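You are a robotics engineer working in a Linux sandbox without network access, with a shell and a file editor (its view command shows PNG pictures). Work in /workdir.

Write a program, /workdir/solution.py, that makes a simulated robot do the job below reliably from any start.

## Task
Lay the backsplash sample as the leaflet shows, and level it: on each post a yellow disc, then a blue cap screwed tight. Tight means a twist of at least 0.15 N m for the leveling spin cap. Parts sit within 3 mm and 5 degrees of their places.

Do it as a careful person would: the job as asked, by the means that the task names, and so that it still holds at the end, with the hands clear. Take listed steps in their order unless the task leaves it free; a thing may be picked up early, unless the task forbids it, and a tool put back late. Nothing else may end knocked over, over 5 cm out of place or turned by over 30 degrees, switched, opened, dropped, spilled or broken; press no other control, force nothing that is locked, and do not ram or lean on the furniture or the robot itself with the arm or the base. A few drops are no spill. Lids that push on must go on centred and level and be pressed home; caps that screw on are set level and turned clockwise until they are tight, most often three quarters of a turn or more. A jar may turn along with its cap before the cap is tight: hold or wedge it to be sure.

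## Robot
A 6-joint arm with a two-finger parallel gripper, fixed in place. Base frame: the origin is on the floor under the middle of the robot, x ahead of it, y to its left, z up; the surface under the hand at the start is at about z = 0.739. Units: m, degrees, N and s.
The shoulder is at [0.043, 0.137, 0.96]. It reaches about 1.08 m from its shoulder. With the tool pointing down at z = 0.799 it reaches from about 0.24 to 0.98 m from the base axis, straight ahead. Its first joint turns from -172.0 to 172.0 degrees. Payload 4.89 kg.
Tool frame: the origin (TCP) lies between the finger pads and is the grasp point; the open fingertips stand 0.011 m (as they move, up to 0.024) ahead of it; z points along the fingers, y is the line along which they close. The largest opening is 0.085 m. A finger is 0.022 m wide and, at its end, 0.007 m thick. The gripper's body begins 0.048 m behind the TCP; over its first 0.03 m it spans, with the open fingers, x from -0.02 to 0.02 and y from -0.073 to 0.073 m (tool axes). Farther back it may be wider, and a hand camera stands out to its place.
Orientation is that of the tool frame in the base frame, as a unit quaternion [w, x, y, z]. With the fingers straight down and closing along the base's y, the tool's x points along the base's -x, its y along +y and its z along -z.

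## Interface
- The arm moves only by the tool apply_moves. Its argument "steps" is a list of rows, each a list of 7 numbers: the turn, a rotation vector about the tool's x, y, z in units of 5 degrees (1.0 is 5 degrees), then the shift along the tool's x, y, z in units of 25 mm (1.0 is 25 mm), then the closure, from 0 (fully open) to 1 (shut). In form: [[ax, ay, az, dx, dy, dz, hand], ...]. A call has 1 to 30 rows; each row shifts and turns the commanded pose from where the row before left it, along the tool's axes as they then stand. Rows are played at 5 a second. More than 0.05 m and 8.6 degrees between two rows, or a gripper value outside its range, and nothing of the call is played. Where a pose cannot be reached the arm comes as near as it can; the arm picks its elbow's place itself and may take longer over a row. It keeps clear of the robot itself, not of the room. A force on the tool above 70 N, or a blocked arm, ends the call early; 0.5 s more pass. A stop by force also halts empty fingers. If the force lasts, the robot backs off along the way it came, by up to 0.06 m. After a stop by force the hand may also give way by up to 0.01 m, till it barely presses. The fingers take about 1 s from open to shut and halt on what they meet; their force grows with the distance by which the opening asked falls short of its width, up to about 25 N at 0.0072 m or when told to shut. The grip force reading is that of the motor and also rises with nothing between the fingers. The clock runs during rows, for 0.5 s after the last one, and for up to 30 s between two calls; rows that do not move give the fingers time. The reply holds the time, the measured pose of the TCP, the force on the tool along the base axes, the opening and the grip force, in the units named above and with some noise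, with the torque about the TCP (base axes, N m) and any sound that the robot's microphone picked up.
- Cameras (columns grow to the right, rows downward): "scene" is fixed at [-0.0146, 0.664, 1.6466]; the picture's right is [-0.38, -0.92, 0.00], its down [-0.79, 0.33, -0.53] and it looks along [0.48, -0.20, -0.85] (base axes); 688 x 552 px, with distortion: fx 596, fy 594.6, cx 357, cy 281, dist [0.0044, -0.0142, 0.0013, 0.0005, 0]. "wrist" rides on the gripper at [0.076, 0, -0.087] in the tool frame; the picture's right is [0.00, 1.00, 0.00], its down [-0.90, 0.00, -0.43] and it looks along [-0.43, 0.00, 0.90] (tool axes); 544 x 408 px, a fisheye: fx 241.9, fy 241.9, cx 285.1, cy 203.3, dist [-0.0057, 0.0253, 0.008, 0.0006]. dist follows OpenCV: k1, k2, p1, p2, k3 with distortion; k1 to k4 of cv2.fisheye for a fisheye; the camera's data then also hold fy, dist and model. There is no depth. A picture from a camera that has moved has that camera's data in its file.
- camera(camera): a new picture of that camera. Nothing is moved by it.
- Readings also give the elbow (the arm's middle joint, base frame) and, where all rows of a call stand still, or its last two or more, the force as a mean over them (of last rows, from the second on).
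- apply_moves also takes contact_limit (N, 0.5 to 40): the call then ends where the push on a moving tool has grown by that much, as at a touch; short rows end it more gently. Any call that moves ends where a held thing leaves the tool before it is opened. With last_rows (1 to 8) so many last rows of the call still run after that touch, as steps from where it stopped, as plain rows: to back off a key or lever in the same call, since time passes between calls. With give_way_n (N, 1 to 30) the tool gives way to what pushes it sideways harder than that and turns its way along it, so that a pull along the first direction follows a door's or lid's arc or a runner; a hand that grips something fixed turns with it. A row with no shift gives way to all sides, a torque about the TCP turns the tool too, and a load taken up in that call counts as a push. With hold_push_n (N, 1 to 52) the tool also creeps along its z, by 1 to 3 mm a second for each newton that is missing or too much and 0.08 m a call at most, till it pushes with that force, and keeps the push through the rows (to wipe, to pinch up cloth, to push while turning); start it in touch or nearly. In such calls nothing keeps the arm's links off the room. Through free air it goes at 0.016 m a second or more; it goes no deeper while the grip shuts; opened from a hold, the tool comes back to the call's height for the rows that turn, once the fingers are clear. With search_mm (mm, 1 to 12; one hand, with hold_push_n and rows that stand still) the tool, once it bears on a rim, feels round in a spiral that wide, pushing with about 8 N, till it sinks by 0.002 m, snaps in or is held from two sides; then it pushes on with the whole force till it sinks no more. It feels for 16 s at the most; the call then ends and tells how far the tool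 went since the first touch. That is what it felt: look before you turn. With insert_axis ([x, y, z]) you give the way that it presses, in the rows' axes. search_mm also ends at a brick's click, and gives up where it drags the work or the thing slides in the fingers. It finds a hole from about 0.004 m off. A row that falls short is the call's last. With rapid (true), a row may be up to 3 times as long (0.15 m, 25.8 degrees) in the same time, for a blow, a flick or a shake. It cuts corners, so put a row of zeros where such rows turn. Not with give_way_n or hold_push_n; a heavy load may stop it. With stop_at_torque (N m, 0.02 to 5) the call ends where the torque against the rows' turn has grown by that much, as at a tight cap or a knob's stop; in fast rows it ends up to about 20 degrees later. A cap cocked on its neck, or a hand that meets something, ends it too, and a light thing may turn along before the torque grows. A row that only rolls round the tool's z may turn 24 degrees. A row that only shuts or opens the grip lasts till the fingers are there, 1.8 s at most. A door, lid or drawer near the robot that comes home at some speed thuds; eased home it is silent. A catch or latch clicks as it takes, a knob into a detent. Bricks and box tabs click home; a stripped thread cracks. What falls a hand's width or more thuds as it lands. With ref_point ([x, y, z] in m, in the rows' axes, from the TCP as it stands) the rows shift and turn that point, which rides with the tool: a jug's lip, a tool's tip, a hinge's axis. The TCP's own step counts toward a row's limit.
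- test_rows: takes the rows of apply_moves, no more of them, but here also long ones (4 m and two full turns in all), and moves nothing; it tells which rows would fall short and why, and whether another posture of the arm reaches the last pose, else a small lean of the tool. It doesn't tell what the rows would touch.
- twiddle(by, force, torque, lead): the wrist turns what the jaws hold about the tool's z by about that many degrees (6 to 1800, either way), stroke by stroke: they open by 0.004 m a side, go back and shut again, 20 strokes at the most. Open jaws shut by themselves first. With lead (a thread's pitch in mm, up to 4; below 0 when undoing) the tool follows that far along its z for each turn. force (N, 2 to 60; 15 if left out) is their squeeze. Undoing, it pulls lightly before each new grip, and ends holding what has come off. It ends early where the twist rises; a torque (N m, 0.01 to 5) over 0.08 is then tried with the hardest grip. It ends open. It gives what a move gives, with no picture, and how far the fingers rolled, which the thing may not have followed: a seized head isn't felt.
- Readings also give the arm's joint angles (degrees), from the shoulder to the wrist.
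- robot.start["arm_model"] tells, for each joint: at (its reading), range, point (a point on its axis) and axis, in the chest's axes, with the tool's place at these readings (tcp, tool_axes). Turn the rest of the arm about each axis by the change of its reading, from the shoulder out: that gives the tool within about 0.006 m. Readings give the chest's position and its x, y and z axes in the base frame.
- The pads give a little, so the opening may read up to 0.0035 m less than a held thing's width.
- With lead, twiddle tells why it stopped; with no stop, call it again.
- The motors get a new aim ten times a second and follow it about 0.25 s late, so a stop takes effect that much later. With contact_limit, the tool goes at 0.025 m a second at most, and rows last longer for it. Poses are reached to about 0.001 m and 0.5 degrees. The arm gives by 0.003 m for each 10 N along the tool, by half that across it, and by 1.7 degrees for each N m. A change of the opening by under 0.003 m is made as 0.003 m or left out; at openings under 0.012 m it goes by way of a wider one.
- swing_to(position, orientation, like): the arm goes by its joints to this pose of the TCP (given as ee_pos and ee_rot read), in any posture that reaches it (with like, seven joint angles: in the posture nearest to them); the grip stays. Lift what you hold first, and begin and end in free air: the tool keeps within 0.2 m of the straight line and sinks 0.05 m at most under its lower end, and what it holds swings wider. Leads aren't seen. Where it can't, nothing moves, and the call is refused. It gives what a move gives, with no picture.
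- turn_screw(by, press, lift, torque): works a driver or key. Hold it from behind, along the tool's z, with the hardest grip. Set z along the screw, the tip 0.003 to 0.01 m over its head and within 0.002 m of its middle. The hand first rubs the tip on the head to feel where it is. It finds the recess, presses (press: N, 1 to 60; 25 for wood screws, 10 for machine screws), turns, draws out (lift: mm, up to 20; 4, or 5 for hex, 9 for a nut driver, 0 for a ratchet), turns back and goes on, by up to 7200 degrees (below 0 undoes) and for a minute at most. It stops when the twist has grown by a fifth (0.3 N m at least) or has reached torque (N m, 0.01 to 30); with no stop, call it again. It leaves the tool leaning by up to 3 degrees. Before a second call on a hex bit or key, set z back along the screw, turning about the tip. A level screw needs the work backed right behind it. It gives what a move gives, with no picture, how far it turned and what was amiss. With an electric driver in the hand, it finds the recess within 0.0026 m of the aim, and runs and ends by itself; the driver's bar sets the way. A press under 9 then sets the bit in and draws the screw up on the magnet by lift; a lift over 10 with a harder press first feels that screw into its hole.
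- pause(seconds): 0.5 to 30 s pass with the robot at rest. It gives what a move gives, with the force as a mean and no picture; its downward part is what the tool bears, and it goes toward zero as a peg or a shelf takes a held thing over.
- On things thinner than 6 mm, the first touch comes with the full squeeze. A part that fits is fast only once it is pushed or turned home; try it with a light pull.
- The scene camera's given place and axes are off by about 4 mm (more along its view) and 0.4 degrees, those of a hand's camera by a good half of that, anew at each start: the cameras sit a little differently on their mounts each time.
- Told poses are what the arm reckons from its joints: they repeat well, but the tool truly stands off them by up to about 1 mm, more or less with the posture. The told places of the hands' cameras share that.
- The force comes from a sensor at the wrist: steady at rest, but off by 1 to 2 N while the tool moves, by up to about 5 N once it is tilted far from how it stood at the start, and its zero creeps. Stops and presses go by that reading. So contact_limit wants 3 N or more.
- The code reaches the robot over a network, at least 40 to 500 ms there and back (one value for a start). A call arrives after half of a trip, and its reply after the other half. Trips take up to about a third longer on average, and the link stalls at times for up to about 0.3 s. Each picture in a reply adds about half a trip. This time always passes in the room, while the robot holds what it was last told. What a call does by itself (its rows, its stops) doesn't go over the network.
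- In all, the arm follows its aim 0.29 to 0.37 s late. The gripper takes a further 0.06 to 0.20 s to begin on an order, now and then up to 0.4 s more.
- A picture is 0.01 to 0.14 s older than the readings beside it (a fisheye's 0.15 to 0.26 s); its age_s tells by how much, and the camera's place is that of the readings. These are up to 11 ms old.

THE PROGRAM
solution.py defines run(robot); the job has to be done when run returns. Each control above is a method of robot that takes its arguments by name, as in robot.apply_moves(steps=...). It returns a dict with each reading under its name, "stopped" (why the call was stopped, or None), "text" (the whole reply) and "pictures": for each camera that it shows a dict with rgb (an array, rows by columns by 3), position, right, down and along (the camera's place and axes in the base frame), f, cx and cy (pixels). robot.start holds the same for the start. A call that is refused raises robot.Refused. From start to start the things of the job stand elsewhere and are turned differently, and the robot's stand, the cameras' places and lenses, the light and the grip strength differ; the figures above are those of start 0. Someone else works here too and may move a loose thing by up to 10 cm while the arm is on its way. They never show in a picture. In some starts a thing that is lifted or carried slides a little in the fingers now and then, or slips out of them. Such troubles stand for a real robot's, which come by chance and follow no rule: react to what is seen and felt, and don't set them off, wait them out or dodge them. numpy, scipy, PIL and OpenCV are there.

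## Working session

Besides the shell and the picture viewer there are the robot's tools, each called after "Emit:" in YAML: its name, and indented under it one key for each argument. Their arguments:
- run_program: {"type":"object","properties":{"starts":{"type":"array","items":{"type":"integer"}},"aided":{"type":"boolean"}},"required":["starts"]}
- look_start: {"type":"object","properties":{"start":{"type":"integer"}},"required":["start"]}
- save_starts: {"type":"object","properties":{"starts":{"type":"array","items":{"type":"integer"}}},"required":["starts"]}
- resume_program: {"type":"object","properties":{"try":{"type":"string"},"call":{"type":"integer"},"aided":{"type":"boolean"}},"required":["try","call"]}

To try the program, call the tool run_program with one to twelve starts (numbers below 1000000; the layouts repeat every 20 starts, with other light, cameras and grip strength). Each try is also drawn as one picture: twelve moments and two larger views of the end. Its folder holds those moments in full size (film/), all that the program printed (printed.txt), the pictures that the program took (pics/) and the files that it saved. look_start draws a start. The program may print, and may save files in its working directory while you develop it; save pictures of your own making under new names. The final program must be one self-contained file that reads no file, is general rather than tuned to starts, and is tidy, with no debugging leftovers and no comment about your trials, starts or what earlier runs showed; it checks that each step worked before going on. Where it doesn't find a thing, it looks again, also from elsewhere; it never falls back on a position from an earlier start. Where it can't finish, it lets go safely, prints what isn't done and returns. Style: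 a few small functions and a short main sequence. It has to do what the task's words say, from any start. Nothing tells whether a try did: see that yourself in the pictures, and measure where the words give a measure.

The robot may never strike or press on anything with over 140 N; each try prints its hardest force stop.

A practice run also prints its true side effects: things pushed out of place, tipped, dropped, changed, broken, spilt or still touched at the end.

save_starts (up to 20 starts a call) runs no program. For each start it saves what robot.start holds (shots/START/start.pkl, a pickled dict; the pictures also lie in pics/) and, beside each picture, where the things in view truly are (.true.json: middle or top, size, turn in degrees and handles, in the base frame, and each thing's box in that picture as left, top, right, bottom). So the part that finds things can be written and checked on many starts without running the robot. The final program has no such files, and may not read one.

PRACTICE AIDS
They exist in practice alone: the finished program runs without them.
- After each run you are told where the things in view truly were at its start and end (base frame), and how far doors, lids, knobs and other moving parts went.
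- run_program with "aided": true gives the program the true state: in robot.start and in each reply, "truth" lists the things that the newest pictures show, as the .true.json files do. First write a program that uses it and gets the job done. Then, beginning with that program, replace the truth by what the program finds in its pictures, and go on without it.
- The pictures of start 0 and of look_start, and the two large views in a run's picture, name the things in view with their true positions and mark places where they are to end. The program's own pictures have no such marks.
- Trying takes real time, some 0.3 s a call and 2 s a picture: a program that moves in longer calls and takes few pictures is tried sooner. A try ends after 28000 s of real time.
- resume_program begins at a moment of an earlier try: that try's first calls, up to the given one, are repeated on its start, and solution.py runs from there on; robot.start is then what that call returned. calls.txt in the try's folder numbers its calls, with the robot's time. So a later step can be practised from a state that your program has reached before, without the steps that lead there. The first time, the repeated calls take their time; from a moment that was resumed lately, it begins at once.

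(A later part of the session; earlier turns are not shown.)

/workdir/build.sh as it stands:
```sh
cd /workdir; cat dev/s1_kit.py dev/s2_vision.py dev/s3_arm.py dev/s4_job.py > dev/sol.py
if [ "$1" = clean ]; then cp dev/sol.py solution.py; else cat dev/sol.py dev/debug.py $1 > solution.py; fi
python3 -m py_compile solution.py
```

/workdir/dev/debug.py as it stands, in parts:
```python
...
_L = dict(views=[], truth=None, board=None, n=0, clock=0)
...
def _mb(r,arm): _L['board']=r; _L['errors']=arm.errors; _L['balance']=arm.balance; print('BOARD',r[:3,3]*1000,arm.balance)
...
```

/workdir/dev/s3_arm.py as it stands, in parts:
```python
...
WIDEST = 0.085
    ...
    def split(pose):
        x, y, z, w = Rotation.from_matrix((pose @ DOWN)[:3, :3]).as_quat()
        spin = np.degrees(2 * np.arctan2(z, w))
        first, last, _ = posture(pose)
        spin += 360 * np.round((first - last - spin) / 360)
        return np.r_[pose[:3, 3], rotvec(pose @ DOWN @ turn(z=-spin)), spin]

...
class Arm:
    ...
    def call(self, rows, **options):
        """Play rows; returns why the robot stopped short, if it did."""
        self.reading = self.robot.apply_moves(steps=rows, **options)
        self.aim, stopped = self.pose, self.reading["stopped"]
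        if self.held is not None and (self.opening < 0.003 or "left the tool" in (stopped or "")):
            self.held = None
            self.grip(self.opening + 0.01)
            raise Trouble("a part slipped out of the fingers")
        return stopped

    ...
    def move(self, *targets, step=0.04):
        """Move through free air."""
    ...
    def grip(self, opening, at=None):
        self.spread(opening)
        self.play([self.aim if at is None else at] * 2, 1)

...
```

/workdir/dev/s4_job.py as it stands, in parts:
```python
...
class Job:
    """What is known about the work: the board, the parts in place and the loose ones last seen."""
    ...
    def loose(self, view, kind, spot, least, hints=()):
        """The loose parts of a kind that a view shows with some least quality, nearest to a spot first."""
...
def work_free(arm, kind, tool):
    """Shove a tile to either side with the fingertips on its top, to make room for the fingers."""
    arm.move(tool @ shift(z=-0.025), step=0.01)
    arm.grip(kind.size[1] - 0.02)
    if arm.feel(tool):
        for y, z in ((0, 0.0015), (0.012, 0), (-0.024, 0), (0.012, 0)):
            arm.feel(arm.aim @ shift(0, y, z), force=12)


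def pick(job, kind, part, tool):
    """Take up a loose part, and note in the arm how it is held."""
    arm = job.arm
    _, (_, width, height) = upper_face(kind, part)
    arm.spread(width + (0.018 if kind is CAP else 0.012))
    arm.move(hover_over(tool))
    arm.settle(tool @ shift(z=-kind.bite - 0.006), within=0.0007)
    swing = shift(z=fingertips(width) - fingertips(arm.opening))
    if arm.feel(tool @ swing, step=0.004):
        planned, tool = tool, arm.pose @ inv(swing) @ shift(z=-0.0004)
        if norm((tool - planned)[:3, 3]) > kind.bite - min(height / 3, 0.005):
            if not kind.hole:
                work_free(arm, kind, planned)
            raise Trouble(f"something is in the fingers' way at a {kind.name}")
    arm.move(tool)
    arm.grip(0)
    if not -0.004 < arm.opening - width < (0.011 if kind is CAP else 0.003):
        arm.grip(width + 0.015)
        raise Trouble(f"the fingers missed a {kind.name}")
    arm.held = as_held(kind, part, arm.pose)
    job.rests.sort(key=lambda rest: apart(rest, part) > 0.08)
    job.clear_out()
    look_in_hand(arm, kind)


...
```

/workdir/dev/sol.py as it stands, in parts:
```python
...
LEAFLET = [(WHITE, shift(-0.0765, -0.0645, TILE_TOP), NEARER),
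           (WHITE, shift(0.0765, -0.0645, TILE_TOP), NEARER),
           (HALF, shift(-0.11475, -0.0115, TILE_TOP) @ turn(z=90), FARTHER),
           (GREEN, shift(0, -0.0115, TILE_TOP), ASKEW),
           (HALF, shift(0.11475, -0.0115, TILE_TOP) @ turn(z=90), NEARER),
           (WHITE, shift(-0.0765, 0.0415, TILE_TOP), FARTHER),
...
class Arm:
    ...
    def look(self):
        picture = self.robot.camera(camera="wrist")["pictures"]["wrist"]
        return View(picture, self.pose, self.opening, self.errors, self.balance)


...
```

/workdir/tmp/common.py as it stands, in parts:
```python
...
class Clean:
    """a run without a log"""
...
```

View /workdir/tmp/a.png

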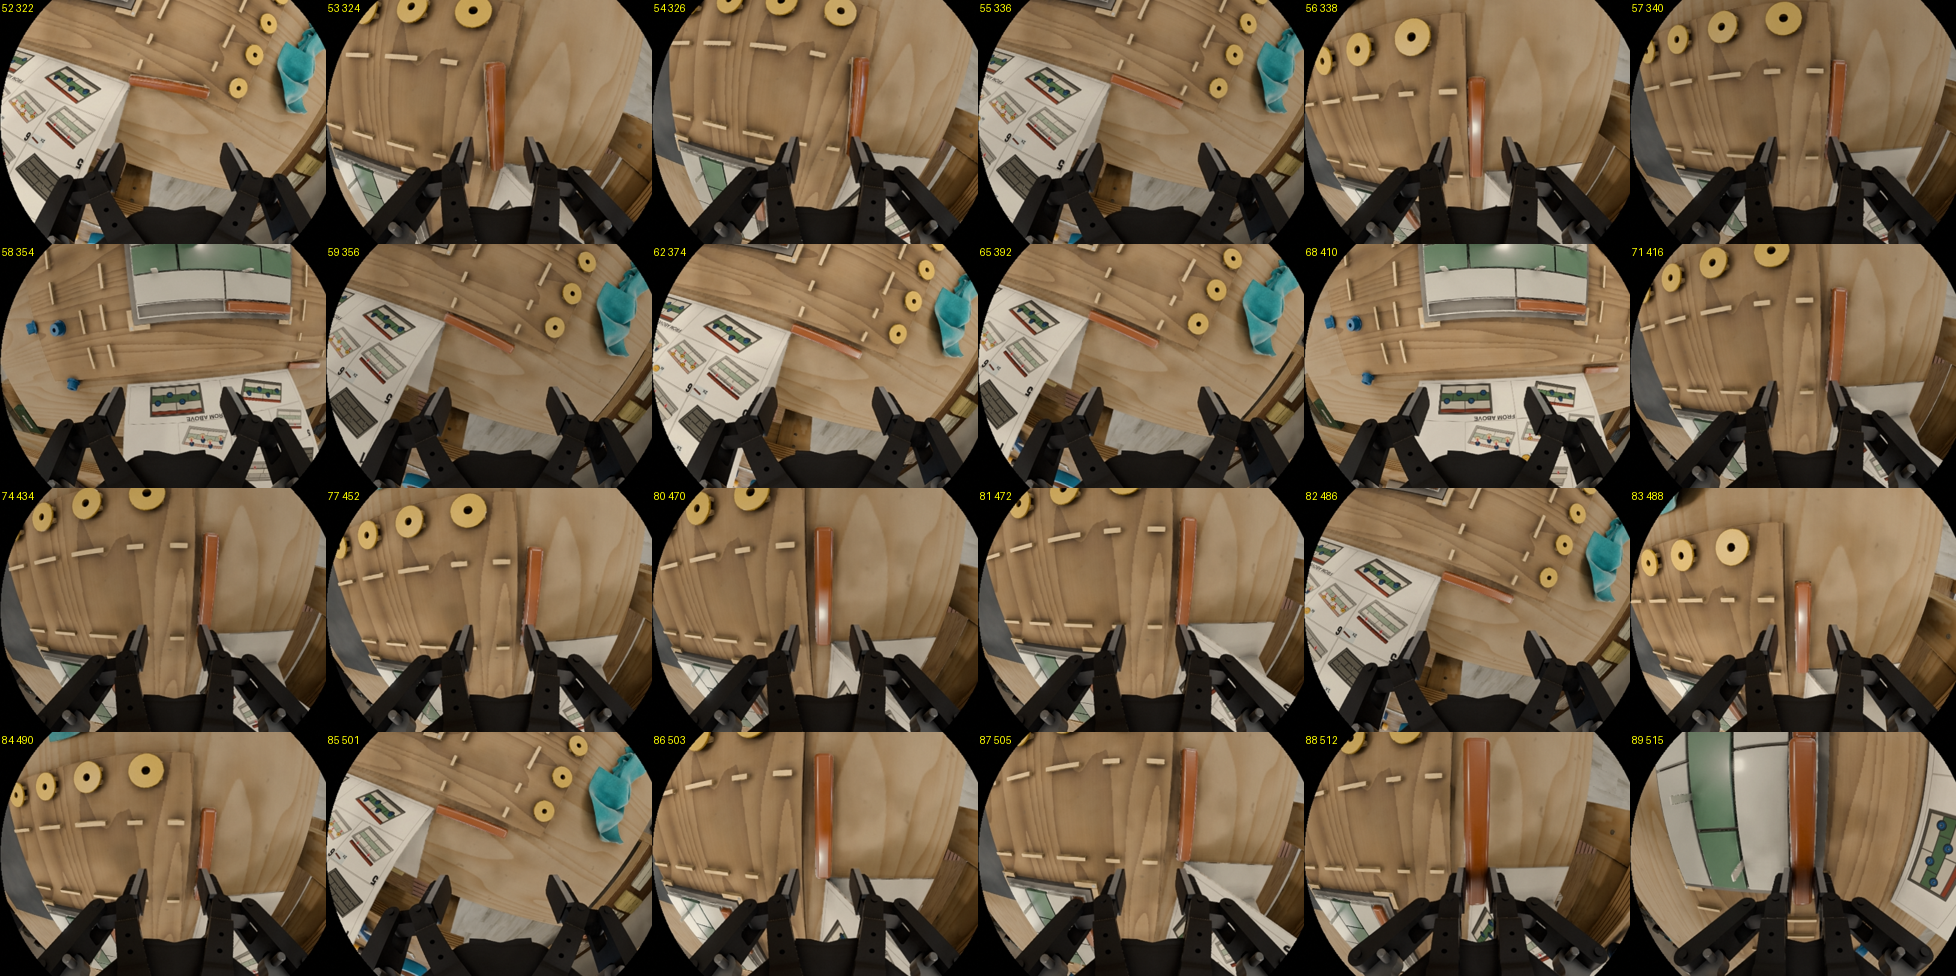

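```bash
cd /workdir && python3 - <<'E'
p='dev/s3_arm.py'; s=open(p).read()
s=s.replace('''        if self.held is not None and (self.opening < 0.003 or "left the tool" in (stopped or "")):
''','''        empty = self.opening < (1 - self.closure) * WIDEST + 0.003
        if self.held is not None and (empty or "left the tool" in (stopped or "")):
''')
open(p,'w').write(s)
p='dev/s4_job.py'; s=open(p).read()
s=s.replace('''    arm.move(tool)
    arm.grip(0)
''','''    arm.move(tool)
    arm.grip(width - 0.013)  # the full squeeze, yet the tips cannot swing far down if the part slips
''')
s=s.replace('((0, 0.0015), (0.012, 0), (-0.024, 0), (0.012, 0))','((0, 0.0015), (0.012, 0), (-0.032, 0), (0.016, 0))')
open(p,'w').write(s)
E
diff <(cat dev/s1_kit.py dev/s2_vision.py dev/s3_arm.py dev/s4_job.py) bak/clean_v2.py
python3 - <<'E'
L=[l.split() for l in open('/workdir/runs/023_start116/calls.txt')]
cams=[int(l[0]) for l in L if l[3]=='camera']
print({i:cams[i] for i in (24,25,26,55,56)})
E
cat dev/inj2.py
```

```text
593,594c593
<         empty = self.opening < (1 - self.closure) * WIDEST + 0.003
<         if self.held is not None and (empty or "left the tool" in (stopped or "")):
---
>         if self.held is not None and (self.opening < 0.003 or "left the tool" in (stopped or "")):
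907c906
<         for y, z in ((0, 0.0015), (0.012, 0), (-0.032, 0), (0.016, 0)):
---
>         for y, z in ((0, 0.0015), (0.012, 0), (-0.024, 0), (0.012, 0)):
926c925
<     arm.grip(width - 0.013)  # the full squeeze, yet the tips cannot swing far down if the part slips
---
>     arm.grip(0)
{24: 116, 25: 120, 26: 122, 55: 295, 56: 297}

# practice only: let go of parts at random moments to exercise the recovery
_rng=None; _call0=Arm.call; _pick0=pick; _tighten0=tighten; _P=dict(rate=.6)
def pick(job,kind,part,tool):
    global _rng
    _rng=_rng or np.random.default_rng(int(abs(job.board[0,3])*1e7))
    first=_L.get('injected')!=len(job.placed); _L['injected']=len(job.placed)
    _L['fuse']=int(_rng.integers(2,26)) if first and _rng.random()<_P['rate'] else None
    return _pick0(job,kind,part,tool)
def call(arm,rows,**k):
    if arm.held is not None and _L.get('fuse') is not None:
        n=_L['fuse']; _L['fuse']-=len(rows)
        if n<len(rows):
            _L['fuse']=None; c=max(0,1-(arm.opening+.012)/WIDEST); n=max(0,n-2)
            arm.reading=arm.robot.apply_moves(steps=rows[:n]+[r[:6]+[c] for r in rows[n:n+3]]+[[0]*6+[c]],**k); arm.aim=arm.pose; arm.held=None; arm.closure=c
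            raise Trouble('INJECTED DROP at %s'%_b(arm.pose[:3,3]))
    return _call0(arm,rows,**k)
Arm.call=call
def tighten(job,cap,place):
    if len(job.placed)==13: _tighten0(job,cap,place)
_P['rate']=.25; _pick1=pick; _C={}
def pick(job,kind,part,tool):
    arm=job.arm; n=len(job.placed); c=_C.get(n,0); mine=kind is LINER or n in (14,16)
    if mine: _L['injected']=n
    _pick1(job,kind,part,tool); _C[n]=c+1
    if mine and c==0:
        place=job.board@LEAFLET[n][1]; u=_rng.uniform(.4,1.05); p=(1-u)*arm.pose[:2,3]+u*place[:2,3]
        t=shift(*(p-arm.pose[:2,3]),.012)@shift(*(job.board[:2,1]*-.03*(kind is LINER)))@arm.pose
        t=t@(turn(x=_rng.uniform(22,38)*np.sign(t[:3,1]@job.board[:3,1])*-1) if kind is LINER else turn(y=_rng.uniform(35,55)))
        arm.move(t); arm.release(.03); raise Trouble('INJECTED TUMBLE')
```

```bash
cd /workdir && sed -i 's/((0, 0.0015), (0.012, 0), (-0.032, 0), (0.016, 0))/((0, 0.0015), (0.016, 0), (-0.032, 0), (0.016, 0))/' dev/s4_job.py && sh build.sh && cat > tmp/mkres.py <<'E'
from common import *
r=Clean(sys.argv[1]); skip=int(sys.argv[2])
open('/workdir/dev/res.py','w').write(f'''
def measure_board(arm):
    B=np.array({r.B.tolist()}); arm.errors=np.array({r.k["errors"].tolist()}); arm.balance=np.array({r.k["balance"].tolist()})
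    _mb(B,arm); _L['skip']={skip}; _L['at']=arm.pose; return B
del LEAFLET[{skip+1}:]
_init0=Job.__init__
def _init(job,arm,board):
    global LOOKOUTS
    keep,LOOKOUTS=LOOKOUTS,[]; _init0(job,arm,board); LOOKOUTS=keep
    k=LEAFLET[-1][0]; job.placed=[(a,board@b) for a,b,_ in LEAFLET[:-1]]; job.leads[k.name]=job.loose(arm.look(),k,arm.pose,.6); job.placed=[]
Job.__init__=_init
''')
E
(cd tmp && python3 mkres.py 23.116 8) && sh build.sh dev/res.py
```

```text
(no output)
```

Emit:
resume_program:
  try: "023_start116"
  call: 294
  aided: true

```text
start 116: the program ran to its end; ended at 584 s after 41 calls; force stops 0; side effects: none; picture: runs/026_start116/film.png
truly, at the start (base frame, m): slim white tile middle [0.127, 0.568, 0.771], turned -40.0 degrees; slim white tile middle [0.556, 0.207, 0.771], turned -40.0 degrees; green half tile middle [0.636, 0.349, 0.771], turned -40.0 degrees; slim green tile middle [0.179, 0.629, 0.771], turned -40.0 degrees; green half tile middle [0.687, 0.41, 0.771], turned -40.0 degrees; slim white tile middle [0.23, 0.69, 0.771], turned -40.0 degrees; slim white tile middle [0.607, 0.269, 0.771], turned -40.0 degrees; brown liner tile middle [0.272, 0.74, 0.773], turned -40.0 degrees; brown liner tile middle [0.305, 0.778, 0.773], turned -40.0 degrees; glaze shield disc middle [0.041, 0.66, 0.768], turned -40.0 degrees; glaze shield disc middle [0.09, 0.717, 0.768], turned -40.0 degrees; glaze shield disc middle [0.138, 0.775, 0.768], turned -40.0 degrees; glaze shield disc middle [0.186, 0.832, 0.768], turned -40.0 degrees; leveling spin cap middle [0.624, 0.083, 0.763], turned 161.0 degrees; leveling spin cap middle [0.812, 0.389, 0.765], turned -18.0 degrees; leveling spin cap middle [0.708,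 0.288, 0.769], turned -131.0 degrees
truly, at the end (base frame, m): slim white tile middle [0.294, 0.451, 0.775], turned -40.0 degrees; slim white tile middle [0.411, 0.352, 0.775], turned -40.0 degrees; green half tile middle [0.299, 0.516, 0.775], turned -41.0 degrees; slim green tile middle [0.387, 0.442, 0.775], turned -40.0 degrees; green half tile middle [0.475, 0.368, 0.775], turned -40.0 degrees; slim white tile middle [0.362, 0.532, 0.775], turned -40.0 degrees; slim white tile middle [0.479, 0.433, 0.775], turned -40.0 degrees; brown liner tile middle [0.387, 0.561, 0.777], turned -40.0 degrees; brown liner tile middle [0.504, 0.462, 0.777], turned -40.0 degrees; glaze shield disc middle [0.041, 0.66, 0.768], turned -40.0 degrees; glaze shield disc middle [0.09, 0.718, 0.768], turned -40.0 degrees; glaze shield disc middle [0.138, 0.775, 0.768], turned -40.0 degrees; glaze shield disc middle [0.186, 0.832, 0.768], turned -40.0 degrees; leveling spin cap middle [0.624, 0.083, 0.763], turned 161.0 degrees; leveling spin cap middle [0.812, 0.389, 0.765], turned -18.0 degrees; leveling spin cap middle [0.708, 0.289, 0.769], turned -131.0 degrees
                                                                                                                                                                                                                                                                                                                                                                                                                                                                                                                                                                                                                                                                                                                                                                                                                                                                                                                                                                                                                                                                                                                                                                                                                                                                         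                                                                                                                                                                                                                                                                                                                                                                                                                                                                                                                                                                                                                                                                                                                                                                                                                                                                                                                                                                                                                                                                                                                                                                                                                                                                                                          real 116 s cpu 4
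```

```bash
cd /workdir && sh build.sh clean && grep -E 'Trying|feel|grip|SECOND|TRUTH|DONE' runs/026_start116/printed.txt | cut -c1-150
```

```text
  #6 517s bring/pick/feel [-281.4  223.9   11.4] F [0.7, 0.0, 1.5] Tz -0.02 op 0.0324 0.0 STOP stopped in row 5: the force on the tool changed by as m
  #8 520s pick/work_free/grip [-281.3  224.1   30.4] F [-0.2, -0.3, -0.2] Tz -0.03 op 0.0 31.4  
  #9 524s pick/work_free/feel [-281.5  224.2   15.1] F [0.4, -0.2, 0.9] Tz -0.02 op 0.0 31.5 STOP stopped in row 12: the force on the tool changed by 
  #10 525s pick/work_free/feel [-281.6  224.1   15. ] F [-0.4, -1.2, 4.8] Tz -0.02 op 0.0 33.0  
  #11 527s pick/work_free/feel [-281.5  239.9   15. ] F [-2.2, -2.0, 6.2] Tz -0.05 op 0.0 32.6  
  #12 532s pick/work_free/feel [-281.4  208.9   14.8] F [1.7, 2.1, 4.2] Tz 0.0 op 0.0 31.0  
  #13 534s pick/work_free/feel [-282.   223.5   14.8] F [-2.1, -1.6, 5.9] Tz -0.04 op 0.0 31.5  
Trying again: something is in the fingers' way at a liner
    TRUTH [-282, 236, -17]/-5/0 FOUND [-282, 237, -6]/0
    SECOND liner at [-282.5  237.   -15.4] tilt 7.4 ERR [-0.7  0.5  1.2] truetilt 0 dyaw 0.0
  #23 553s bring/pick/feel [-282.3  234.7    8.8] F [0.8, 0.3, 1.4] Tz -0.02 op 0.0324 0.1 STOP stopped in row 5: the force on the tool changed by as 
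  #25 556s bring/pick/grip [-282.4  234.5    9.8] F [0.5, 0.6, 0.4] Tz -0.03 op 0.0204 42.0  
  #29 564s bring/lay_tile/feel [76.6 80.5 52. ] F [0.0, -0.1, -0.3] Tz -0.01 op 0.0204 42.7  
  #35 571s bring/lay_tile/feel [76.3 80.3 35. ] F [0.2, 0.6, 1.4] Tz -0.01 op 0.0204 43.2  
  #36 573s lay_tile/release/grip [76.1 80.4 34. ] F [0.5, 0.8, 0.5] Tz -0.03 op 0.0271 0.0  
  #39 579s fit/press_tile/feel [76.5 79.3 39. ] F [0.5, 0.4, 0.7] Tz -0.02 op 0.0 32.6 STOP stopped in row 11: the force on the tool changed by as muc
=== DONE liner at [76.5 79.5  7.5] tilt 0.0 ERR [ -0.7  -0.2 -17.9] truetilt 7 dyaw -0.1
  #40 581s release/grip [76.5 79.3 39.3] F [0.8, 0.5, 1.6] Tz -0.02 op 0.01 0.1  
```

```bash
cd /workdir && sh build.sh clean && cp solution.py bak/clean_v3.py && mkdir -p bak/dev_027 && cp dev/*.py bak/dev_027/ && grep -c '' solution.py && ! grep -n -i -E 'truth|pickle|open\(' solution.py && diff solution.py bak/clean_v2.py
```

```text
1138
593,594c593
<         empty = self.opening < (1 - self.closure) * WIDEST + 0.003
<         if self.held is not None and (empty or "left the tool" in (stopped or "")):
---
>         if self.held is not None and (self.opening < 0.003 or "left the tool" in (stopped or "")):
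907c906
<         for y, z in ((0, 0.0015), (0.016, 0), (-0.032, 0), (0.016, 0)):
---
>         for y, z in ((0, 0.0015), (0.012, 0), (-0.024, 0), (0.012, 0)):
926c925
<     arm.grip(width - 0.013)  # the full squeeze, yet the tips cannot swing far down if the part slips
---
>     arm.grip(0)
```

Emit:
run_program:
  starts: [122,123,124,125,126,127,128,129,130,131,132,133]
  aided: false

```text
start 122: the program ran to its end; ended at 1023 s after 551 calls; force stops 0; side effects: none; picture: runs/027_start122/film.png
truly, at the start (base frame, m): slim white tile middle [0.533, 0.158, 0.762], turned -97.0 degrees; slim white tile middle [0.468, -0.398, 0.762], turned -97.0 degrees; green half tile middle [0.63, -0.387, 0.762], turned -97.0 degrees; slim green tile middle [0.612, 0.149, 0.762], turned -97.0 degrees; green half tile middle [0.71, -0.396, 0.762], turned -97.0 degrees; slim white tile middle [0.692, 0.14, 0.762], turned -97.0 degrees; slim white tile middle [0.547, -0.407, 0.762], turned -97.0 degrees; brown liner tile middle [0.756, 0.132, 0.764], turned -97.0 degrees; brown liner tile middle [0.806, 0.126, 0.764], turned -97.0 degrees; glaze shield disc middle [0.562, 0.281, 0.759], turned -97.0 degrees; glaze shield disc middle [0.637, 0.272, 0.759], turned -97.0 degrees; glaze shield disc middle [0.711, 0.263, 0.759], turned -97.0 degrees; glaze shield disc middle [0.786, 0.255, 0.759], turned -97.0 degrees; leveling spin cap middle [0.421, -0.554, 0.755], turned 65.0 degrees; leveling spin cap middle [0.642, -0.482, 0.76], turned -112.0 degrees; leveling spin cap middle [0.744, -0.509, 0.76], turned 71.0 degrees
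truly, at the end (base frame, m): slim white tile middle [0.527, -0.046, 0.766], turned -97.0 degrees; slim white tile middle [0.51, -0.197, 0.766], turned -97.0 degrees; green half tile middle [0.584, -0.014, 0.766], turned -97.0 degrees; slim green tile middle [0.57, -0.127, 0.766], turned -97.0 degrees; green half tile middle [0.558, -0.241, 0.766], turned -97.0 degrees; slim white tile middle [0.632, -0.058, 0.766], turned -97.0 degrees; slim white tile middle [0.614, -0.21, 0.766], turned -97.0 degrees; brown liner tile middle [0.67, -0.062, 0.768], turned -96.0 degrees; brown liner tile middle [0.652, -0.214, 0.768], turned -97.0 degrees; glaze shield disc middle [0.558, -0.011, 0.773], turned -86.0 degrees; glaze shield disc middle [0.602, -0.093, 0.773], turned -87.0 degrees; glaze shield disc middle [0.54, -0.162, 0.773], turned -86.0 degrees; glaze shield disc middle [0.583, -0.244, 0.773], turned -87.0 degrees; leveling spin cap middle [0.601, -0.093, 0.786], turned 149.0 degrees; leveling spin cap middle [0.558, -0.01, 0.785], turned -50.0 degrees; leveling spin cap middle [0.584, -0.245, 0.785], turned 121.0 degrees
Trying again: a part slipped out of the fingers
Trying again: a cap needs a straighter grip
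The sample is laid and its caps are tight.

start 123: the program ran to its end; ended at 966 s after 480 calls; force stops 0; side effects: none; picture: runs/027_start123/film.png
truly, at the start (base frame, m): slim white tile middle [0.303, 0.498, 0.757], turned -51.0 degrees; slim white tile middle [0.658, 0.065, 0.757], turned -51.0 degrees; green half tile middle [0.762, 0.189, 0.757], turned -51.0 degrees; slim green tile middle [0.365, 0.548, 0.757], turned -51.0 degrees; green half tile middle [0.824, 0.24, 0.757], turned -51.0 degrees; slim white tile middle [0.426, 0.599, 0.757], turned -51.0 degrees; slim white tile middle [0.72, 0.115, 0.757], turned -51.0 degrees; brown liner tile middle [0.477, 0.64, 0.76], turned -51.0 degrees; brown liner tile middle [0.515, 0.672, 0.76], turned -51.0 degrees; glaze shield disc middle [0.235, 0.604, 0.754], turned -51.0 degrees; glaze shield disc middle [0.293, 0.651, 0.754], turned -51.0 degrees; glaze shield disc middle [0.351, 0.699, 0.754], turned -51.0 degrees; glaze shield disc middle [0.409, 0.747, 0.754], turned -51.0 degrees; leveling spin cap middle [0.774, -0.046, 0.751], turned -78.0 degrees; leveling spin cap middle [0.837, 0.055, 0.755], turned -32.0 degrees; leveling spin cap middle [0.864, 0.157, 0.755], turned 84.0 degrees
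truly, at the end (base frame, m): slim white tile middle [0.445, 0.351, 0.761], turned -50.0 degrees; slim white tile middle [0.542, 0.233, 0.761], turned -51.0 degrees; green half tile middle [0.461, 0.415, 0.761], turned -50.0 degrees; slim green tile middle [0.534, 0.326, 0.761], turned -51.0 degrees; green half tile middle [0.607, 0.237, 0.761], turned -51.0 degrees; slim white tile middle [0.527, 0.419, 0.761], turned -51.0 degrees; slim white tile middle [0.624, 0.3, 0.761], turned -51.0 degrees; brown liner tile middle [0.556, 0.443, 0.764], turned -51.0 degrees; brown liner tile middle [0.653, 0.325, 0.764], turned -51.0 degrees; glaze shield disc middle [0.441, 0.398, 0.768], turned -39.0 degrees; glaze shield disc middle [0.53, 0.372, 0.768], turned -41.0 degrees; glaze shield disc middle [0.538, 0.28, 0.768], turned -41.0 degrees; glaze shield disc middle [0.628, 0.254, 0.768], turned -39.0 degrees; leveling spin cap middle [0.628, 0.254, 0.781], turned 9.0 degrees; leveling spin cap middle [0.531, 0.372, 0.781], turned 34.0 degrees; leveling spin cap middle [0.441, 0.398, 0.781], turned 147.0 degrees
The sample is laid and its caps are tight.

start 124: the program ran to its end; ended at 80 s after 29 calls; force stops 0; side effects: none; picture: runs/027_start124/film.png
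truly, at the start (base frame, m): slim white tile middle [0.357, 0.585, 0.759], turned -49.0 degrees; slim white tile middle [0.727, 0.165, 0.759], turned -49.0 degrees; green half tile middle [0.827, 0.293, 0.759], turned -49.0 degrees; slim green tile middle [0.417, 0.638, 0.759], turned -49.0 degrees; green half tile middle [0.887, 0.346, 0.759], turned -49.0 degrees; slim white tile middle [0.477, 0.691, 0.759], turned -49.0 degrees; slim white tile middle [0.787, 0.217, 0.759], turned -49.0 degrees; brown liner tile middle [0.526, 0.734, 0.761], turned -49.0 degrees; brown liner tile middle [0.564, 0.767, 0.761], turned -49.0 degrees; glaze shield disc middle [0.286, 0.689, 0.756], turned -49.0 degrees; glaze shield disc middle [0.342, 0.738, 0.756], turned -49.0 degrees; glaze shield disc middle [0.398, 0.788, 0.756], turned -49.0 degrees; glaze shield disc middle [0.455, 0.837, 0.756], turned -49.0 degrees; leveling spin cap middle [0.736, 0.027, 0.745], turned -14.0 degrees; leveling spin cap middle [0.902, 0.237, 0.757], turned 28.0 degrees; leveling spin cap middle [0.972, 0.288, 0.757], turned -102.0 degrees
truly, at the end (base frame, m): slim white tile middle [0.357, 0.585, 0.759], turned -49.0 degrees; slim white tile middle [0.727, 0.165, 0.759], turned -49.0 degrees; green half tile middle [0.827, 0.293, 0.759], turned -49.0 degrees; slim green tile middle [0.417, 0.638, 0.759], turned -49.0 degrees; green half tile middle [0.887, 0.346, 0.759], turned -49.0 degrees; slim white tile middle [0.477, 0.691, 0.759], turned -49.0 degrees; slim white tile middle [0.787, 0.217, 0.759], turned -49.0 degrees; brown liner tile middle [0.526, 0.734, 0.761], turned -49.0 degrees; brown liner tile middle [0.564, 0.767, 0.761], turned -49.0 degrees; glaze shield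 disc middle [0.286, 0.689, 0.756], turned -49.0 degrees; glaze shield disc middle [0.342, 0.738, 0.756], turned -49.0 degrees; glaze shield disc middle [0.398, 0.788, 0.756], turned -49.0 degrees; glaze shield disc middle [0.455, 0.837, 0.756], turned -49.0 degrees; leveling spin cap middle [0.736, 0.027, 0.745], turned -14.0 degrees; leveling spin cap middle [0.902, 0.237, 0.757], turned 28.0 degrees; leveling spin cap middle [0.972, 0.288, 0.757], turned -102.0 degrees
Stopped: the arm fell short of its aim. Not in place: white tile, white tile, half tile, green tile, half tile, white tile, white tile, liner, liner, disc, disc, disc, disc, cap, cap, cap, cap.

start 125: the program ran to its end; ended at 944 s after 492 calls; force stops 0; side effects: none; picture: runs/027_start125/film.png
truly, at the start (base frame, m): slim white tile middle [0.124, 0.575, 0.774], turned -40.0 degrees; slim white tile middle [0.552, 0.214, 0.774], turned -40.0 degrees; green half tile middle [0.632, 0.356, 0.774], turned -40.0 degrees; slim green tile middle [0.176, 0.637, 0.774], turned -40.0 degrees; green half tile middle [0.684, 0.417, 0.774], turned -40.0 degrees; slim white tile middle [0.227, 0.698, 0.774], turned -40.0 degrees; slim white tile middle [0.603, 0.275, 0.774], turned -40.0 degrees; brown liner tile middle [0.269, 0.747, 0.777], turned -40.0 degrees; brown liner tile middle [0.301, 0.786, 0.777], turned -40.0 degrees; glaze shield disc middle [0.038, 0.668, 0.771], turned -40.0 degrees; glaze shield disc middle [0.086, 0.725, 0.771], turned -40.0 degrees; glaze shield disc middle [0.135, 0.782, 0.771], turned -40.0 degrees; glaze shield disc middle [0.183, 0.839, 0.771], turned -40.0 degrees; leveling spin cap middle [0.637, 0.114, 0.772], turned -13.0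 degrees; leveling spin cap middle [0.705, 0.202, 0.772], turned -40.0 degrees; leveling spin cap middle [0.783, 0.289, 0.772], turned -153.0 degrees
truly, at the end (base frame, m): slim white tile middle [0.29, 0.458, 0.778], turned -40.0 degrees; slim white tile middle [0.408, 0.359, 0.778], turned -40.0 degrees; green half tile middle [0.295, 0.523, 0.778], turned -41.0 degrees; slim green tile middle [0.383, 0.449, 0.778], turned -40.0 degrees; green half tile middle [0.47, 0.375, 0.778], turned -40.0 degrees; slim white tile middle [0.359, 0.539, 0.778], turned -40.0 degrees; slim white tile middle [0.476, 0.44, 0.778], turned -40.0 degrees; brown liner tile middle [0.383, 0.568, 0.781], turned -40.0 degrees; brown liner tile middle [0.5, 0.469, 0.781], turned -40.0 degrees; glaze shield disc middle [0.277, 0.502, 0.785], turned -35.0 degrees; glaze shield disc middle [0.37, 0.493, 0.785], turned -35.0 degrees; glaze shield disc middle [0.395, 0.404, 0.785], turned -34.0 degrees; glaze shield disc middle [0.487, 0.394, 0.785], turned -40.0 degrees; leveling spin cap middle [0.395, 0.404, 0.798], turned 0.0 degrees; leveling spin cap middle [0.278, 0.503, 0.798], turned 35.0 degrees; leveling spin cap middle [0.371, 0.493, 0.798], turned -93.0 degrees
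The sample is laid and its caps are tight.

start 126: the program ran to its end; ended at 1054 s after 544 calls; force stops 0; side effects: none; picture: runs/027_start126/film.png
truly, at the start (base frame, m): slim white tile middle [0.194, 0.569, 0.765], turned -45.0 degrees; slim white tile middle [0.593, 0.175, 0.765], turned -45.0 degrees; green half tile middle [0.684, 0.31, 0.765], turned -45.0 degrees; slim green tile middle [0.25, 0.626, 0.765], turned -45.0 degrees; green half tile middle [0.74, 0.367, 0.765], turned -45.0 degrees; slim white tile middle [0.306, 0.683, 0.765], turned -45.0 degrees; slim white tile middle [0.649, 0.232, 0.765], turned -45.0 degrees; brown liner tile middle [0.352, 0.729, 0.768], turned -45.0 degrees; brown liner tile middle [0.387, 0.764, 0.768], turned -45.0 degrees; glaze shield disc middle [0.116, 0.667, 0.762], turned -45.0 degrees; glaze shield disc middle [0.168, 0.721, 0.762], turned -45.0 degrees; glaze shield disc middle [0.221, 0.774, 0.762], turned -45.0 degrees; glaze shield disc middle [0.274, 0.827, 0.762], turned -45.0 degrees; leveling spin cap middle [0.585, 0.073, 0.751], turned 50.0 degrees; leveling spin cap middle [0.754, 0.174, 0.763], turned 144.0 degrees; leveling spin cap middle [0.767, 0.288, 0.763], turned 29.0 degrees
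truly, at the end (base frame, m): slim white tile middle [0.35, 0.438, 0.769], turned -45.0 degrees; slim white tile middle [0.46, 0.33, 0.769], turned -45.0 degrees; green half tile middle [0.361, 0.502, 0.769], turned -44.0 degrees; slim green tile middle [0.442, 0.422, 0.769], turned -45.0 degrees; green half tile middle [0.524, 0.341, 0.769], turned -45.0 degrees; slim white tile middle [0.425, 0.513, 0.769], turned -44.0 degrees; slim white tile middle [0.534, 0.406, 0.769], turned -45.0 degrees; brown liner tile middle [0.452, 0.54, 0.772], turned -44.0 degrees; brown liner tile middle [0.561, 0.433, 0.772], turned -45.0 degrees; glaze shield disc middle [0.342, 0.484, 0.776], turned -44.0 degrees; glaze shield disc middle [0.434, 0.467, 0.776], turned -45.0 degrees; glaze shield disc middle [0.451, 0.376, 0.776], turned -44.0 degrees; glaze shield disc middle [0.543, 0.36, 0.776], turned -30.0 degrees; leveling spin cap middle [0.543, 0.36, 0.789], turned 90.0 degrees; leveling spin cap middle [0.434, 0.467, 0.789], turned -151.0 degrees; leveling spin cap middle [0.342, 0.484, 0.789], turned 84.0 degrees
Trying again: a part slipped out of the fingers
Trying again: a part slipped out of the fingers
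Trying again: a part slipped out of the fingers
Trying again: the fingers missed a cap
The sample is laid and its caps are tight.

start 127: the program ran to its end; ended at 937 s after 498 calls; force stops 0; side effects: none; picture: runs/027_start127/film.png
truly, at the start (base frame, m): slim white tile middle [0.263, 0.606, 0.771], turned -39.0 degrees; slim white tile middle [0.699, 0.255, 0.771], turned -39.0 degrees; green half tile middle [0.776, 0.398, 0.771], turned -39.0 degrees; slim green tile middle [0.313, 0.668, 0.771], turned -39.0 degrees; green half tile middle [0.826, 0.461, 0.771], turned -39.0 degrees; slim white tile middle [0.363, 0.731, 0.771], turned -39.0 degrees; slim white tile middle [0.749, 0.317, 0.771], turned -39.0 degrees; brown liner tile middle [0.404, 0.781, 0.774], turned -39.0 degrees; brown liner tile middle [0.435, 0.82, 0.774], turned -39.0 degrees; glaze shield disc middle [0.175, 0.696, 0.768], turned -39.0 degrees; glaze shield disc middle [0.222, 0.755, 0.768], turned -39.0 degrees; glaze shield disc middle [0.269, 0.813, 0.768], turned -39.0 degrees; glaze shield disc middle [0.316, 0.871, 0.768], turned -39.0 degrees; leveling spin cap middle [0.829, 0.217, 0.769], turned 69.0 degrees; leveling spin cap middle [0.868, 0.391, 0.769], turned -11.0 degrees; leveling spin cap middle [0.921, 0.315, 0.769], turned -66.0 degrees
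truly, at the end (base frame, m): slim white tile middle [0.431, 0.492, 0.775], turned -39.0 degrees; slim white tile middle [0.551, 0.397, 0.775], turned -39.0 degrees; green half tile middle [0.435, 0.558, 0.775], turned -39.0 degrees; slim green tile middle [0.525, 0.486, 0.775], turned -39.0 degrees; green half tile middle [0.614, 0.413, 0.775], turned -39.0 degrees; slim white tile middle [0.498, 0.575, 0.775], turned -39.0 degrees; slim white tile middle [0.618, 0.479, 0.775], turned -39.0 degrees; brown liner tile middle [0.522, 0.604, 0.778], turned -39.0 degrees; brown liner tile middle [0.642, 0.508, 0.778], turned -39.0 degrees; glaze shield disc middle [0.419, 0.537, 0.782], turned -31.0 degrees; glaze shield disc middle [0.512, 0.531, 0.782], turned -34.0 degrees; glaze shield disc middle [0.538, 0.441, 0.782], turned -21.0 degrees; glaze shield disc middle [0.631, 0.434, 0.782], turned -18.0 degrees; leveling spin cap middle [0.512, 0.53, 0.795], turned 146.0 degrees; leveling spin cap middle [0.418, 0.537, 0.795], turned 50.0 degrees; leveling spin cap middle [0.538, 0.441, 0.795], turned -5.0 degrees
Trying again: a cap needs a straighter grip
The sample is laid and its caps are tight.

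start 128: the program ran to its end; ended at 1007 s after 539 calls; force stops 0; side effects: none; picture: runs/027_start128/film.png
truly, at the start (base frame, m): slim white tile middle [0.087, 0.597, 0.755], turned -39.0 degrees; slim white tile middle [0.524, 0.247, 0.755], turned -39.0 degrees; green half tile middle [0.601, 0.391, 0.755], turned -39.0 degrees; slim green tile middle [0.137, 0.66, 0.755], turned -39.0 degrees; green half tile middle [0.651, 0.453, 0.755], turned -39.0 degrees; slim white tile middle [0.187, 0.722, 0.755], turned -39.0 degrees; slim white tile middle [0.574, 0.31, 0.755], turned -39.0 degrees; brown liner tile middle [0.228, 0.773, 0.758], turned -39.0 degrees; brown liner tile middle [0.259, 0.812, 0.758], turned -39.0 degrees; glaze shield disc middle [-0.001, 0.687, 0.752], turned -39.0 degrees; glaze shield disc middle [0.046, 0.746, 0.752], turned -39.0 degrees; glaze shield disc middle [0.092, 0.804, 0.752], turned -39.0 degrees; glaze shield disc middle [0.139, 0.863, 0.752], turned -39.0 degrees; leveling spin cap middle [0.614, 0.109, 0.747], turned -83.0 degrees; leveling spin cap middle [0.708, 0.376, 0.753], turned -121.0 degrees; leveling spin cap middle [0.835, 0.386, 0.749], turned 103.0 degrees
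truly, at the end (base frame, m): slim white tile middle [0.256, 0.483, 0.759], turned -39.0 degrees; slim white tile middle [0.376, 0.387, 0.759], turned -39.0 degrees; green half tile middle [0.259, 0.548, 0.759], turned -39.0 degrees; slim green tile middle [0.349, 0.477, 0.759], turned -39.0 degrees; green half tile middle [0.438, 0.405, 0.759], turned -39.0 degrees; slim white tile middle [0.323, 0.565, 0.759], turned -39.0 degrees; slim white tile middle [0.442, 0.47, 0.759], turned -39.0 degrees; brown liner tile middle [0.346, 0.595, 0.762], turned -39.0 degrees; brown liner tile middle [0.465, 0.5, 0.762], turned -39.0 degrees; glaze shield disc middle [0.242, 0.527, 0.766], turned -51.0 degrees; glaze shield disc middle [0.336, 0.52, 0.766], turned -32.0 degrees; glaze shield disc middle [0.362, 0.432, 0.766], turned -32.0 degrees; glaze shield disc middle [0.455, 0.425, 0.766], turned -32.0 degrees; leveling spin cap middle [0.362, 0.432, 0.779], turned 55.0 degrees; leveling spin cap middle [0.243, 0.528, 0.779], turned -58.0 degrees; leveling spin cap middle [0.456, 0.425, 0.779], turned -90.0 degrees
Trying again: a cap needs a straighter grip
Trying again: a cap needs a straighter grip
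The sample is laid and its caps are tight.

start 129: the program ran to its end; ended at 1005 s after 547 calls; force stops 0; side effects: none; picture: runs/027_start129/film.png
truly, at the start (base frame, m): slim white tile middle [0.291, 0.649, 0.773], turned -49.0 degrees; slim white tile middle [0.66, 0.227, 0.773], turned -49.0 degrees; green half tile middle [0.761, 0.355, 0.773], turned -49.0 degrees; slim green tile middle [0.351, 0.702, 0.773], turned -49.0 degrees; green half tile middle [0.821, 0.408, 0.773], turned -49.0 degrees; slim white tile middle [0.412, 0.754, 0.773], turned -49.0 degrees; slim white tile middle [0.72, 0.28, 0.773], turned -49.0 degrees; brown liner tile middle [0.46, 0.797, 0.776], turned -49.0 degrees; brown liner tile middle [0.498, 0.83, 0.776], turned -49.0 degrees; glaze shield disc middle [0.22, 0.753, 0.77], turned -49.0 degrees; glaze shield disc middle [0.277, 0.802, 0.77], turned -49.0 degrees; glaze shield disc middle [0.333, 0.852, 0.77], turned -49.0 degrees; glaze shield disc middle [0.389, 0.901, 0.77], turned -49.0 degrees; leveling spin cap middle [0.725, 0.112, 0.771], turned 171.0 degrees; leveling spin cap middle [0.835, 0.309, 0.771], turned -47.0 degrees; leveling spin cap middle [0.945, 0.31, 0.771], turned 144.0 degrees
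truly, at the end (base frame, m): slim white tile middle [0.438, 0.507, 0.777], turned -49.0 degrees; slim white tile middle [0.539, 0.392, 0.777], turned -49.0 degrees; green half tile middle [0.452, 0.571, 0.777], turned -49.0 degrees; slim green tile middle [0.528, 0.485, 0.777], turned -49.0 degrees; green half tile middle [0.604, 0.398, 0.777], turned -49.0 degrees; slim white tile middle [0.517, 0.577, 0.777], turned -49.0 degrees; slim white tile middle [0.619, 0.462, 0.777], turned -49.0 degrees; brown liner tile middle [0.546, 0.602, 0.78], turned -49.0 degrees; brown liner tile middle [0.647, 0.487, 0.78], turned -48.0 degrees; glaze shield disc middle [0.432, 0.553, 0.784], turned -53.0 degrees; glaze shield disc middle [0.523, 0.53, 0.784], turned -37.0 degrees; glaze shield disc middle [0.533, 0.439, 0.784], turned -36.0 degrees; glaze shield disc middle [0.624, 0.416, 0.784], turned -53.0 degrees; leveling spin cap middle [0.523, 0.531, 0.797], turned -129.0 degrees; leveling spin cap middle [0.432, 0.554, 0.797], turned 4.0 degrees; leveling spin cap middle [0.624, 0.416, 0.797], turned -7.0 degrees
Trying again: a liner needs a straighter grip
Trying again: the arm fell short of its aim
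Trying again: a cap needs a straighter grip
The sample is laid and its caps are tight.

start 130: the program ran to its end; ended at 1131 s after 517 calls; force stops 0; side effects: none; picture: runs/027_start130/film.png
truly, at the start (base frame, m): slim white tile middle [0.207, 0.567, 0.756], turned -50.0 degrees; slim white tile middle [0.57, 0.14, 0.756], turned -50.0 degrees; green half tile middle [0.672, 0.267, 0.756], turned -50.0 degrees; slim green tile middle [0.268, 0.618, 0.756], turned -50.0 degrees; green half tile middle [0.733, 0.318, 0.756], turned -50.0 degrees; slim white tile middle [0.329, 0.67, 0.756], turned -50.0 degrees; slim white tile middle [0.63, 0.192, 0.756], turned -50.0 degrees; brown liner tile middle [0.378, 0.712, 0.758], turned -50.0 degrees; brown liner tile middle [0.416, 0.745, 0.758], turned -50.0 degrees; glaze shield disc middle [0.137, 0.672, 0.753], turned -50.0 degrees; glaze shield disc middle [0.194, 0.72, 0.753], turned -50.0 degrees; glaze shield disc middle [0.251, 0.769, 0.753], turned -50.0 degrees; glaze shield disc middle [0.309, 0.817, 0.753], turned -50.0 degrees; leveling spin cap middle [0.674, 0.016, 0.749], turned -166.0 degrees; leveling spin cap middle [0.744, 0.107, 0.754], turned 37.0 degrees; leveling spin cap middle [0.871, 0.204, 0.754], turned 20.0 degrees
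truly, at the end (base frame, m): slim white tile middle [0.351, 0.423, 0.76], turned -50.0 degrees; slim white tile middle [0.45, 0.306, 0.76], turned -50.0 degrees; green half tile middle [0.367, 0.486, 0.76], turned -50.0 degrees; slim green tile middle [0.441, 0.398, 0.76], turned -50.0 degrees; green half tile middle [0.515, 0.311, 0.76], turned -50.0 degrees; slim white tile middle [0.432, 0.491, 0.76], turned -50.0 degrees; slim white tile middle [0.532, 0.375, 0.76], turned -50.0 degrees; brown liner tile middle [0.461, 0.516, 0.762], turned -50.0 degrees; brown liner tile middle [0.56, 0.399, 0.762], turned -50.0 degrees; glaze shield disc middle [0.346, 0.468, 0.767], turned -56.0 degrees; glaze shield disc middle [0.436, 0.445, 0.767], turned -56.0 degrees; glaze shield disc middle [0.535, 0.328, 0.767], turned -38.0 degrees; glaze shield disc middle [0.445, 0.352, 0.767], turned -38.0 degrees; leveling spin cap middle [0.437, 0.445, 0.78], turned -91.0 degrees; leveling spin cap middle [0.347, 0.469, 0.78], turned 114.0 degrees; leveling spin cap middle [0.446, 0.353, 0.78], turned 84.0 degrees
Trying again: a cap is not where it was seen
The sample is laid and its caps are tight.

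start 131: the program ran to its end; ended at 1050 s after 493 calls; force stops 0; side effects: none; picture: runs/027_start131/film.png
truly, at the start (base frame, m): slim white tile middle [0.226, 0.607, 0.76], turned -40.0 degrees; slim white tile middle [0.656, 0.248, 0.76], turned -40.0 degrees; green half tile middle [0.735, 0.39, 0.76], turned -40.0 degrees; slim green tile middle [0.277, 0.669, 0.76], turned -40.0 degrees; green half tile middle [0.787, 0.452, 0.76], turned -40.0 degrees; slim white tile middle [0.329, 0.73, 0.76], turned -40.0 degrees; slim white tile middle [0.707, 0.31, 0.76], turned -40.0 degrees; brown liner tile middle [0.37, 0.78, 0.762], turned -40.0 degrees; brown liner tile middle [0.402, 0.818, 0.762], turned -40.0 degrees; glaze shield disc middle [0.14, 0.699, 0.757], turned -40.0 degrees; glaze shield disc middle [0.188, 0.756, 0.757], turned -40.0 degrees; glaze shield disc middle [0.236, 0.814, 0.757], turned -40.0 degrees; glaze shield disc middle [0.284, 0.871, 0.757], turned -40.0 degrees; leveling spin cap middle [0.726, 0.109, 0.746], turned 40.0 degrees; leveling spin cap middle [0.832, 0.211, 0.754], turned 159.0 degrees; leveling spin cap middle [0.873, 0.371, 0.758], turned 132.0 degrees
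truly, at the end (base frame, m): slim white tile middle [0.394, 0.49, 0.764], turned -40.0 degrees; slim white tile middle [0.511, 0.392, 0.764], turned -40.0 degrees; green half tile middle [0.398, 0.555, 0.764], turned -40.0 degrees; slim green tile middle [0.486, 0.482, 0.764], turned -40.0 degrees; green half tile middle [0.574, 0.408, 0.764], turned -40.0 degrees; slim white tile middle [0.462, 0.572, 0.764], turned -40.0 degrees; slim white tile middle [0.579, 0.474, 0.764], turned -40.0 degrees; brown liner tile middle [0.486, 0.601, 0.766], turned -40.0 degrees; brown liner tile middle [0.603, 0.503, 0.766], turned -40.0 degrees; glaze shield disc middle [0.381, 0.535, 0.771], turned -34.0 degrees; glaze shield disc middle [0.473, 0.526, 0.771], turned -35.0 degrees; glaze shield disc middle [0.499, 0.437, 0.771], turned -34.0 degrees; glaze shield disc middle [0.591, 0.429, 0.771], turned -22.0 degrees; leveling spin cap middle [0.498, 0.437, 0.783], turned 118.0 degrees; leveling spin cap middle [0.474, 0.527, 0.783], turned -126.0 degrees; leveling spin cap middle [0.381, 0.535, 0.783], turned -169.0 degrees
Trying again: a cap needs a straighter grip
The sample is laid and its caps are tight.

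start 132: the program ran to its end; ended at 1032 s after 480 calls; force stops 0; side effects: none; picture: runs/027_start132/film.png
truly, at the start (base frame, m): slim white tile middle [0.251, 0.525, 0.763], turned -43.0 degrees; slim white tile middle [0.663, 0.146, 0.763], turned -43.0 degrees; green half tile middle [0.749, 0.284, 0.763], turned -43.0 degrees; slim green tile middle [0.305, 0.584, 0.763], turned -43.0 degrees; green half tile middle [0.804, 0.343, 0.763], turned -43.0 degrees; slim white tile middle [0.359, 0.643, 0.763], turned -43.0 degrees; slim white tile middle [0.717, 0.205, 0.763], turned -43.0 degrees; brown liner tile middle [0.404, 0.691, 0.765], turned -43.0 degrees; brown liner tile middle [0.437, 0.727, 0.765], turned -43.0 degrees; glaze shield disc middle [0.169, 0.621, 0.76], turned -43.0 degrees; glaze shield disc middle [0.22, 0.676, 0.76], turned -43.0 degrees; glaze shield disc middle [0.271, 0.731, 0.76], turned -43.0 degrees; glaze shield disc middle [0.322, 0.786, 0.76], turned -43.0 degrees; leveling spin cap middle [0.707, 0.027, 0.749], turned -49.0 degrees; leveling spin cap middle [0.836, 0.119, 0.761], turned 85.0 degrees; leveling spin cap middle [0.817, 0.235, 0.761], turned -120.0 degrees
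truly, at the end (base frame, m): slim white tile middle [0.413, 0.4, 0.767], turned -43.0 degrees; slim white tile middle [0.525, 0.297, 0.767], turned -43.0 degrees; green half tile middle [0.421, 0.465, 0.767], turned -43.0 degrees; slim green tile middle [0.505, 0.387, 0.767], turned -43.0 degrees; green half tile middle [0.589, 0.31, 0.767], turned -43.0 degrees; slim white tile middle [0.484, 0.478, 0.767], turned -43.0 degrees; slim white tile middle [0.597, 0.374, 0.767], turned -43.0 degrees; brown liner tile middle [0.511, 0.506, 0.769], turned -43.0 degrees; brown liner tile middle [0.623, 0.402, 0.769], turned -43.0 degrees; glaze shield disc middle [0.403, 0.446, 0.774], turned -43.0 degrees; glaze shield disc middle [0.494, 0.432, 0.774], turned -26.0 degrees; glaze shield disc middle [0.516, 0.342, 0.774], turned -27.0 degrees; glaze shield disc middle [0.607, 0.329, 0.774], turned -27.0 degrees; leveling spin cap middle [0.495, 0.432, 0.787], turned 38.0 degrees; leveling spin cap middle [0.515, 0.342, 0.787], turned 157.0 degrees; leveling spin cap middle [0.402, 0.445, 0.787], turned -64.0 degrees
The sample is laid and its caps are tight.

start 133: the program ran to its end; ended at 996 s after 496 calls; force stops 0; side effects: none; picture: runs/027_start133/film.png
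truly, at the start (base frame, m): slim white tile middle [0.214, 0.575, 0.764], turned -45.0 degrees; slim white tile middle [0.613, 0.182, 0.764], turned -45.0 degrees; green half tile middle [0.704, 0.317, 0.764], turned -45.0 degrees; slim green tile middle [0.271, 0.632, 0.764], turned -45.0 degrees; green half tile middle [0.76, 0.374, 0.764], turned -45.0 degrees; slim white tile middle [0.327, 0.689, 0.764], turned -45.0 degrees; slim white tile middle [0.669, 0.239, 0.764], turned -45.0 degrees; brown liner tile middle [0.372, 0.736, 0.767], turned -45.0 degrees; brown liner tile middle [0.407, 0.771, 0.767], turned -45.0 degrees; glaze shield disc middle [0.136, 0.674, 0.761], turned -45.0 degrees; glaze shield disc middle [0.189, 0.727, 0.761], turned -45.0 degrees; glaze shield disc middle [0.241, 0.781, 0.761], turned -45.0 degrees; glaze shield disc middle [0.294, 0.834, 0.761], turned -45.0 degrees; leveling spin cap middle [0.63, 0.052, 0.75], turned 137.0 degrees; leveling spin cap middle [0.845, 0.232, 0.762], turned 63.0 degrees; leveling spin cap middle [0.881, 0.33, 0.762], turned 40.0 degrees
truly, at the end (base frame, m): slim white tile middle [0.371, 0.445, 0.768], turned -44.0 degrees; slim white tile middle [0.48, 0.338, 0.768], turned -44.0 degrees; green half tile middle [0.381, 0.509, 0.768], turned -45.0 degrees; slim green tile middle [0.463, 0.429, 0.768], turned -45.0 degrees; green half tile middle [0.545, 0.348, 0.768], turned -45.0 degrees; slim white tile middle [0.446, 0.52, 0.768], turned -45.0 degrees; slim white tile middle [0.555, 0.413, 0.768], turned -45.0 degrees; brown liner tile middle [0.473, 0.547, 0.771], turned -44.0 degrees; brown liner tile middle [0.581, 0.441, 0.771], turned -44.0 degrees; glaze shield disc middle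 [0.363, 0.492, 0.775], turned -41.0 degrees; glaze shield disc middle [0.454, 0.474, 0.775], turned -44.0 degrees; glaze shield disc middle [0.471, 0.383, 0.775], turned -44.0 degrees; glaze shield disc middle [0.563, 0.367, 0.775], turned -30.0 degrees; leveling spin cap middle [0.472, 0.384, 0.788], turned -137.0 degrees; leveling spin cap middle [0.564, 0.367, 0.788], turned 119.0 degrees; leveling spin cap middle [0.455, 0.475, 0.788], turned 86.0 degrees
The sample is laid and its caps are tight.
```

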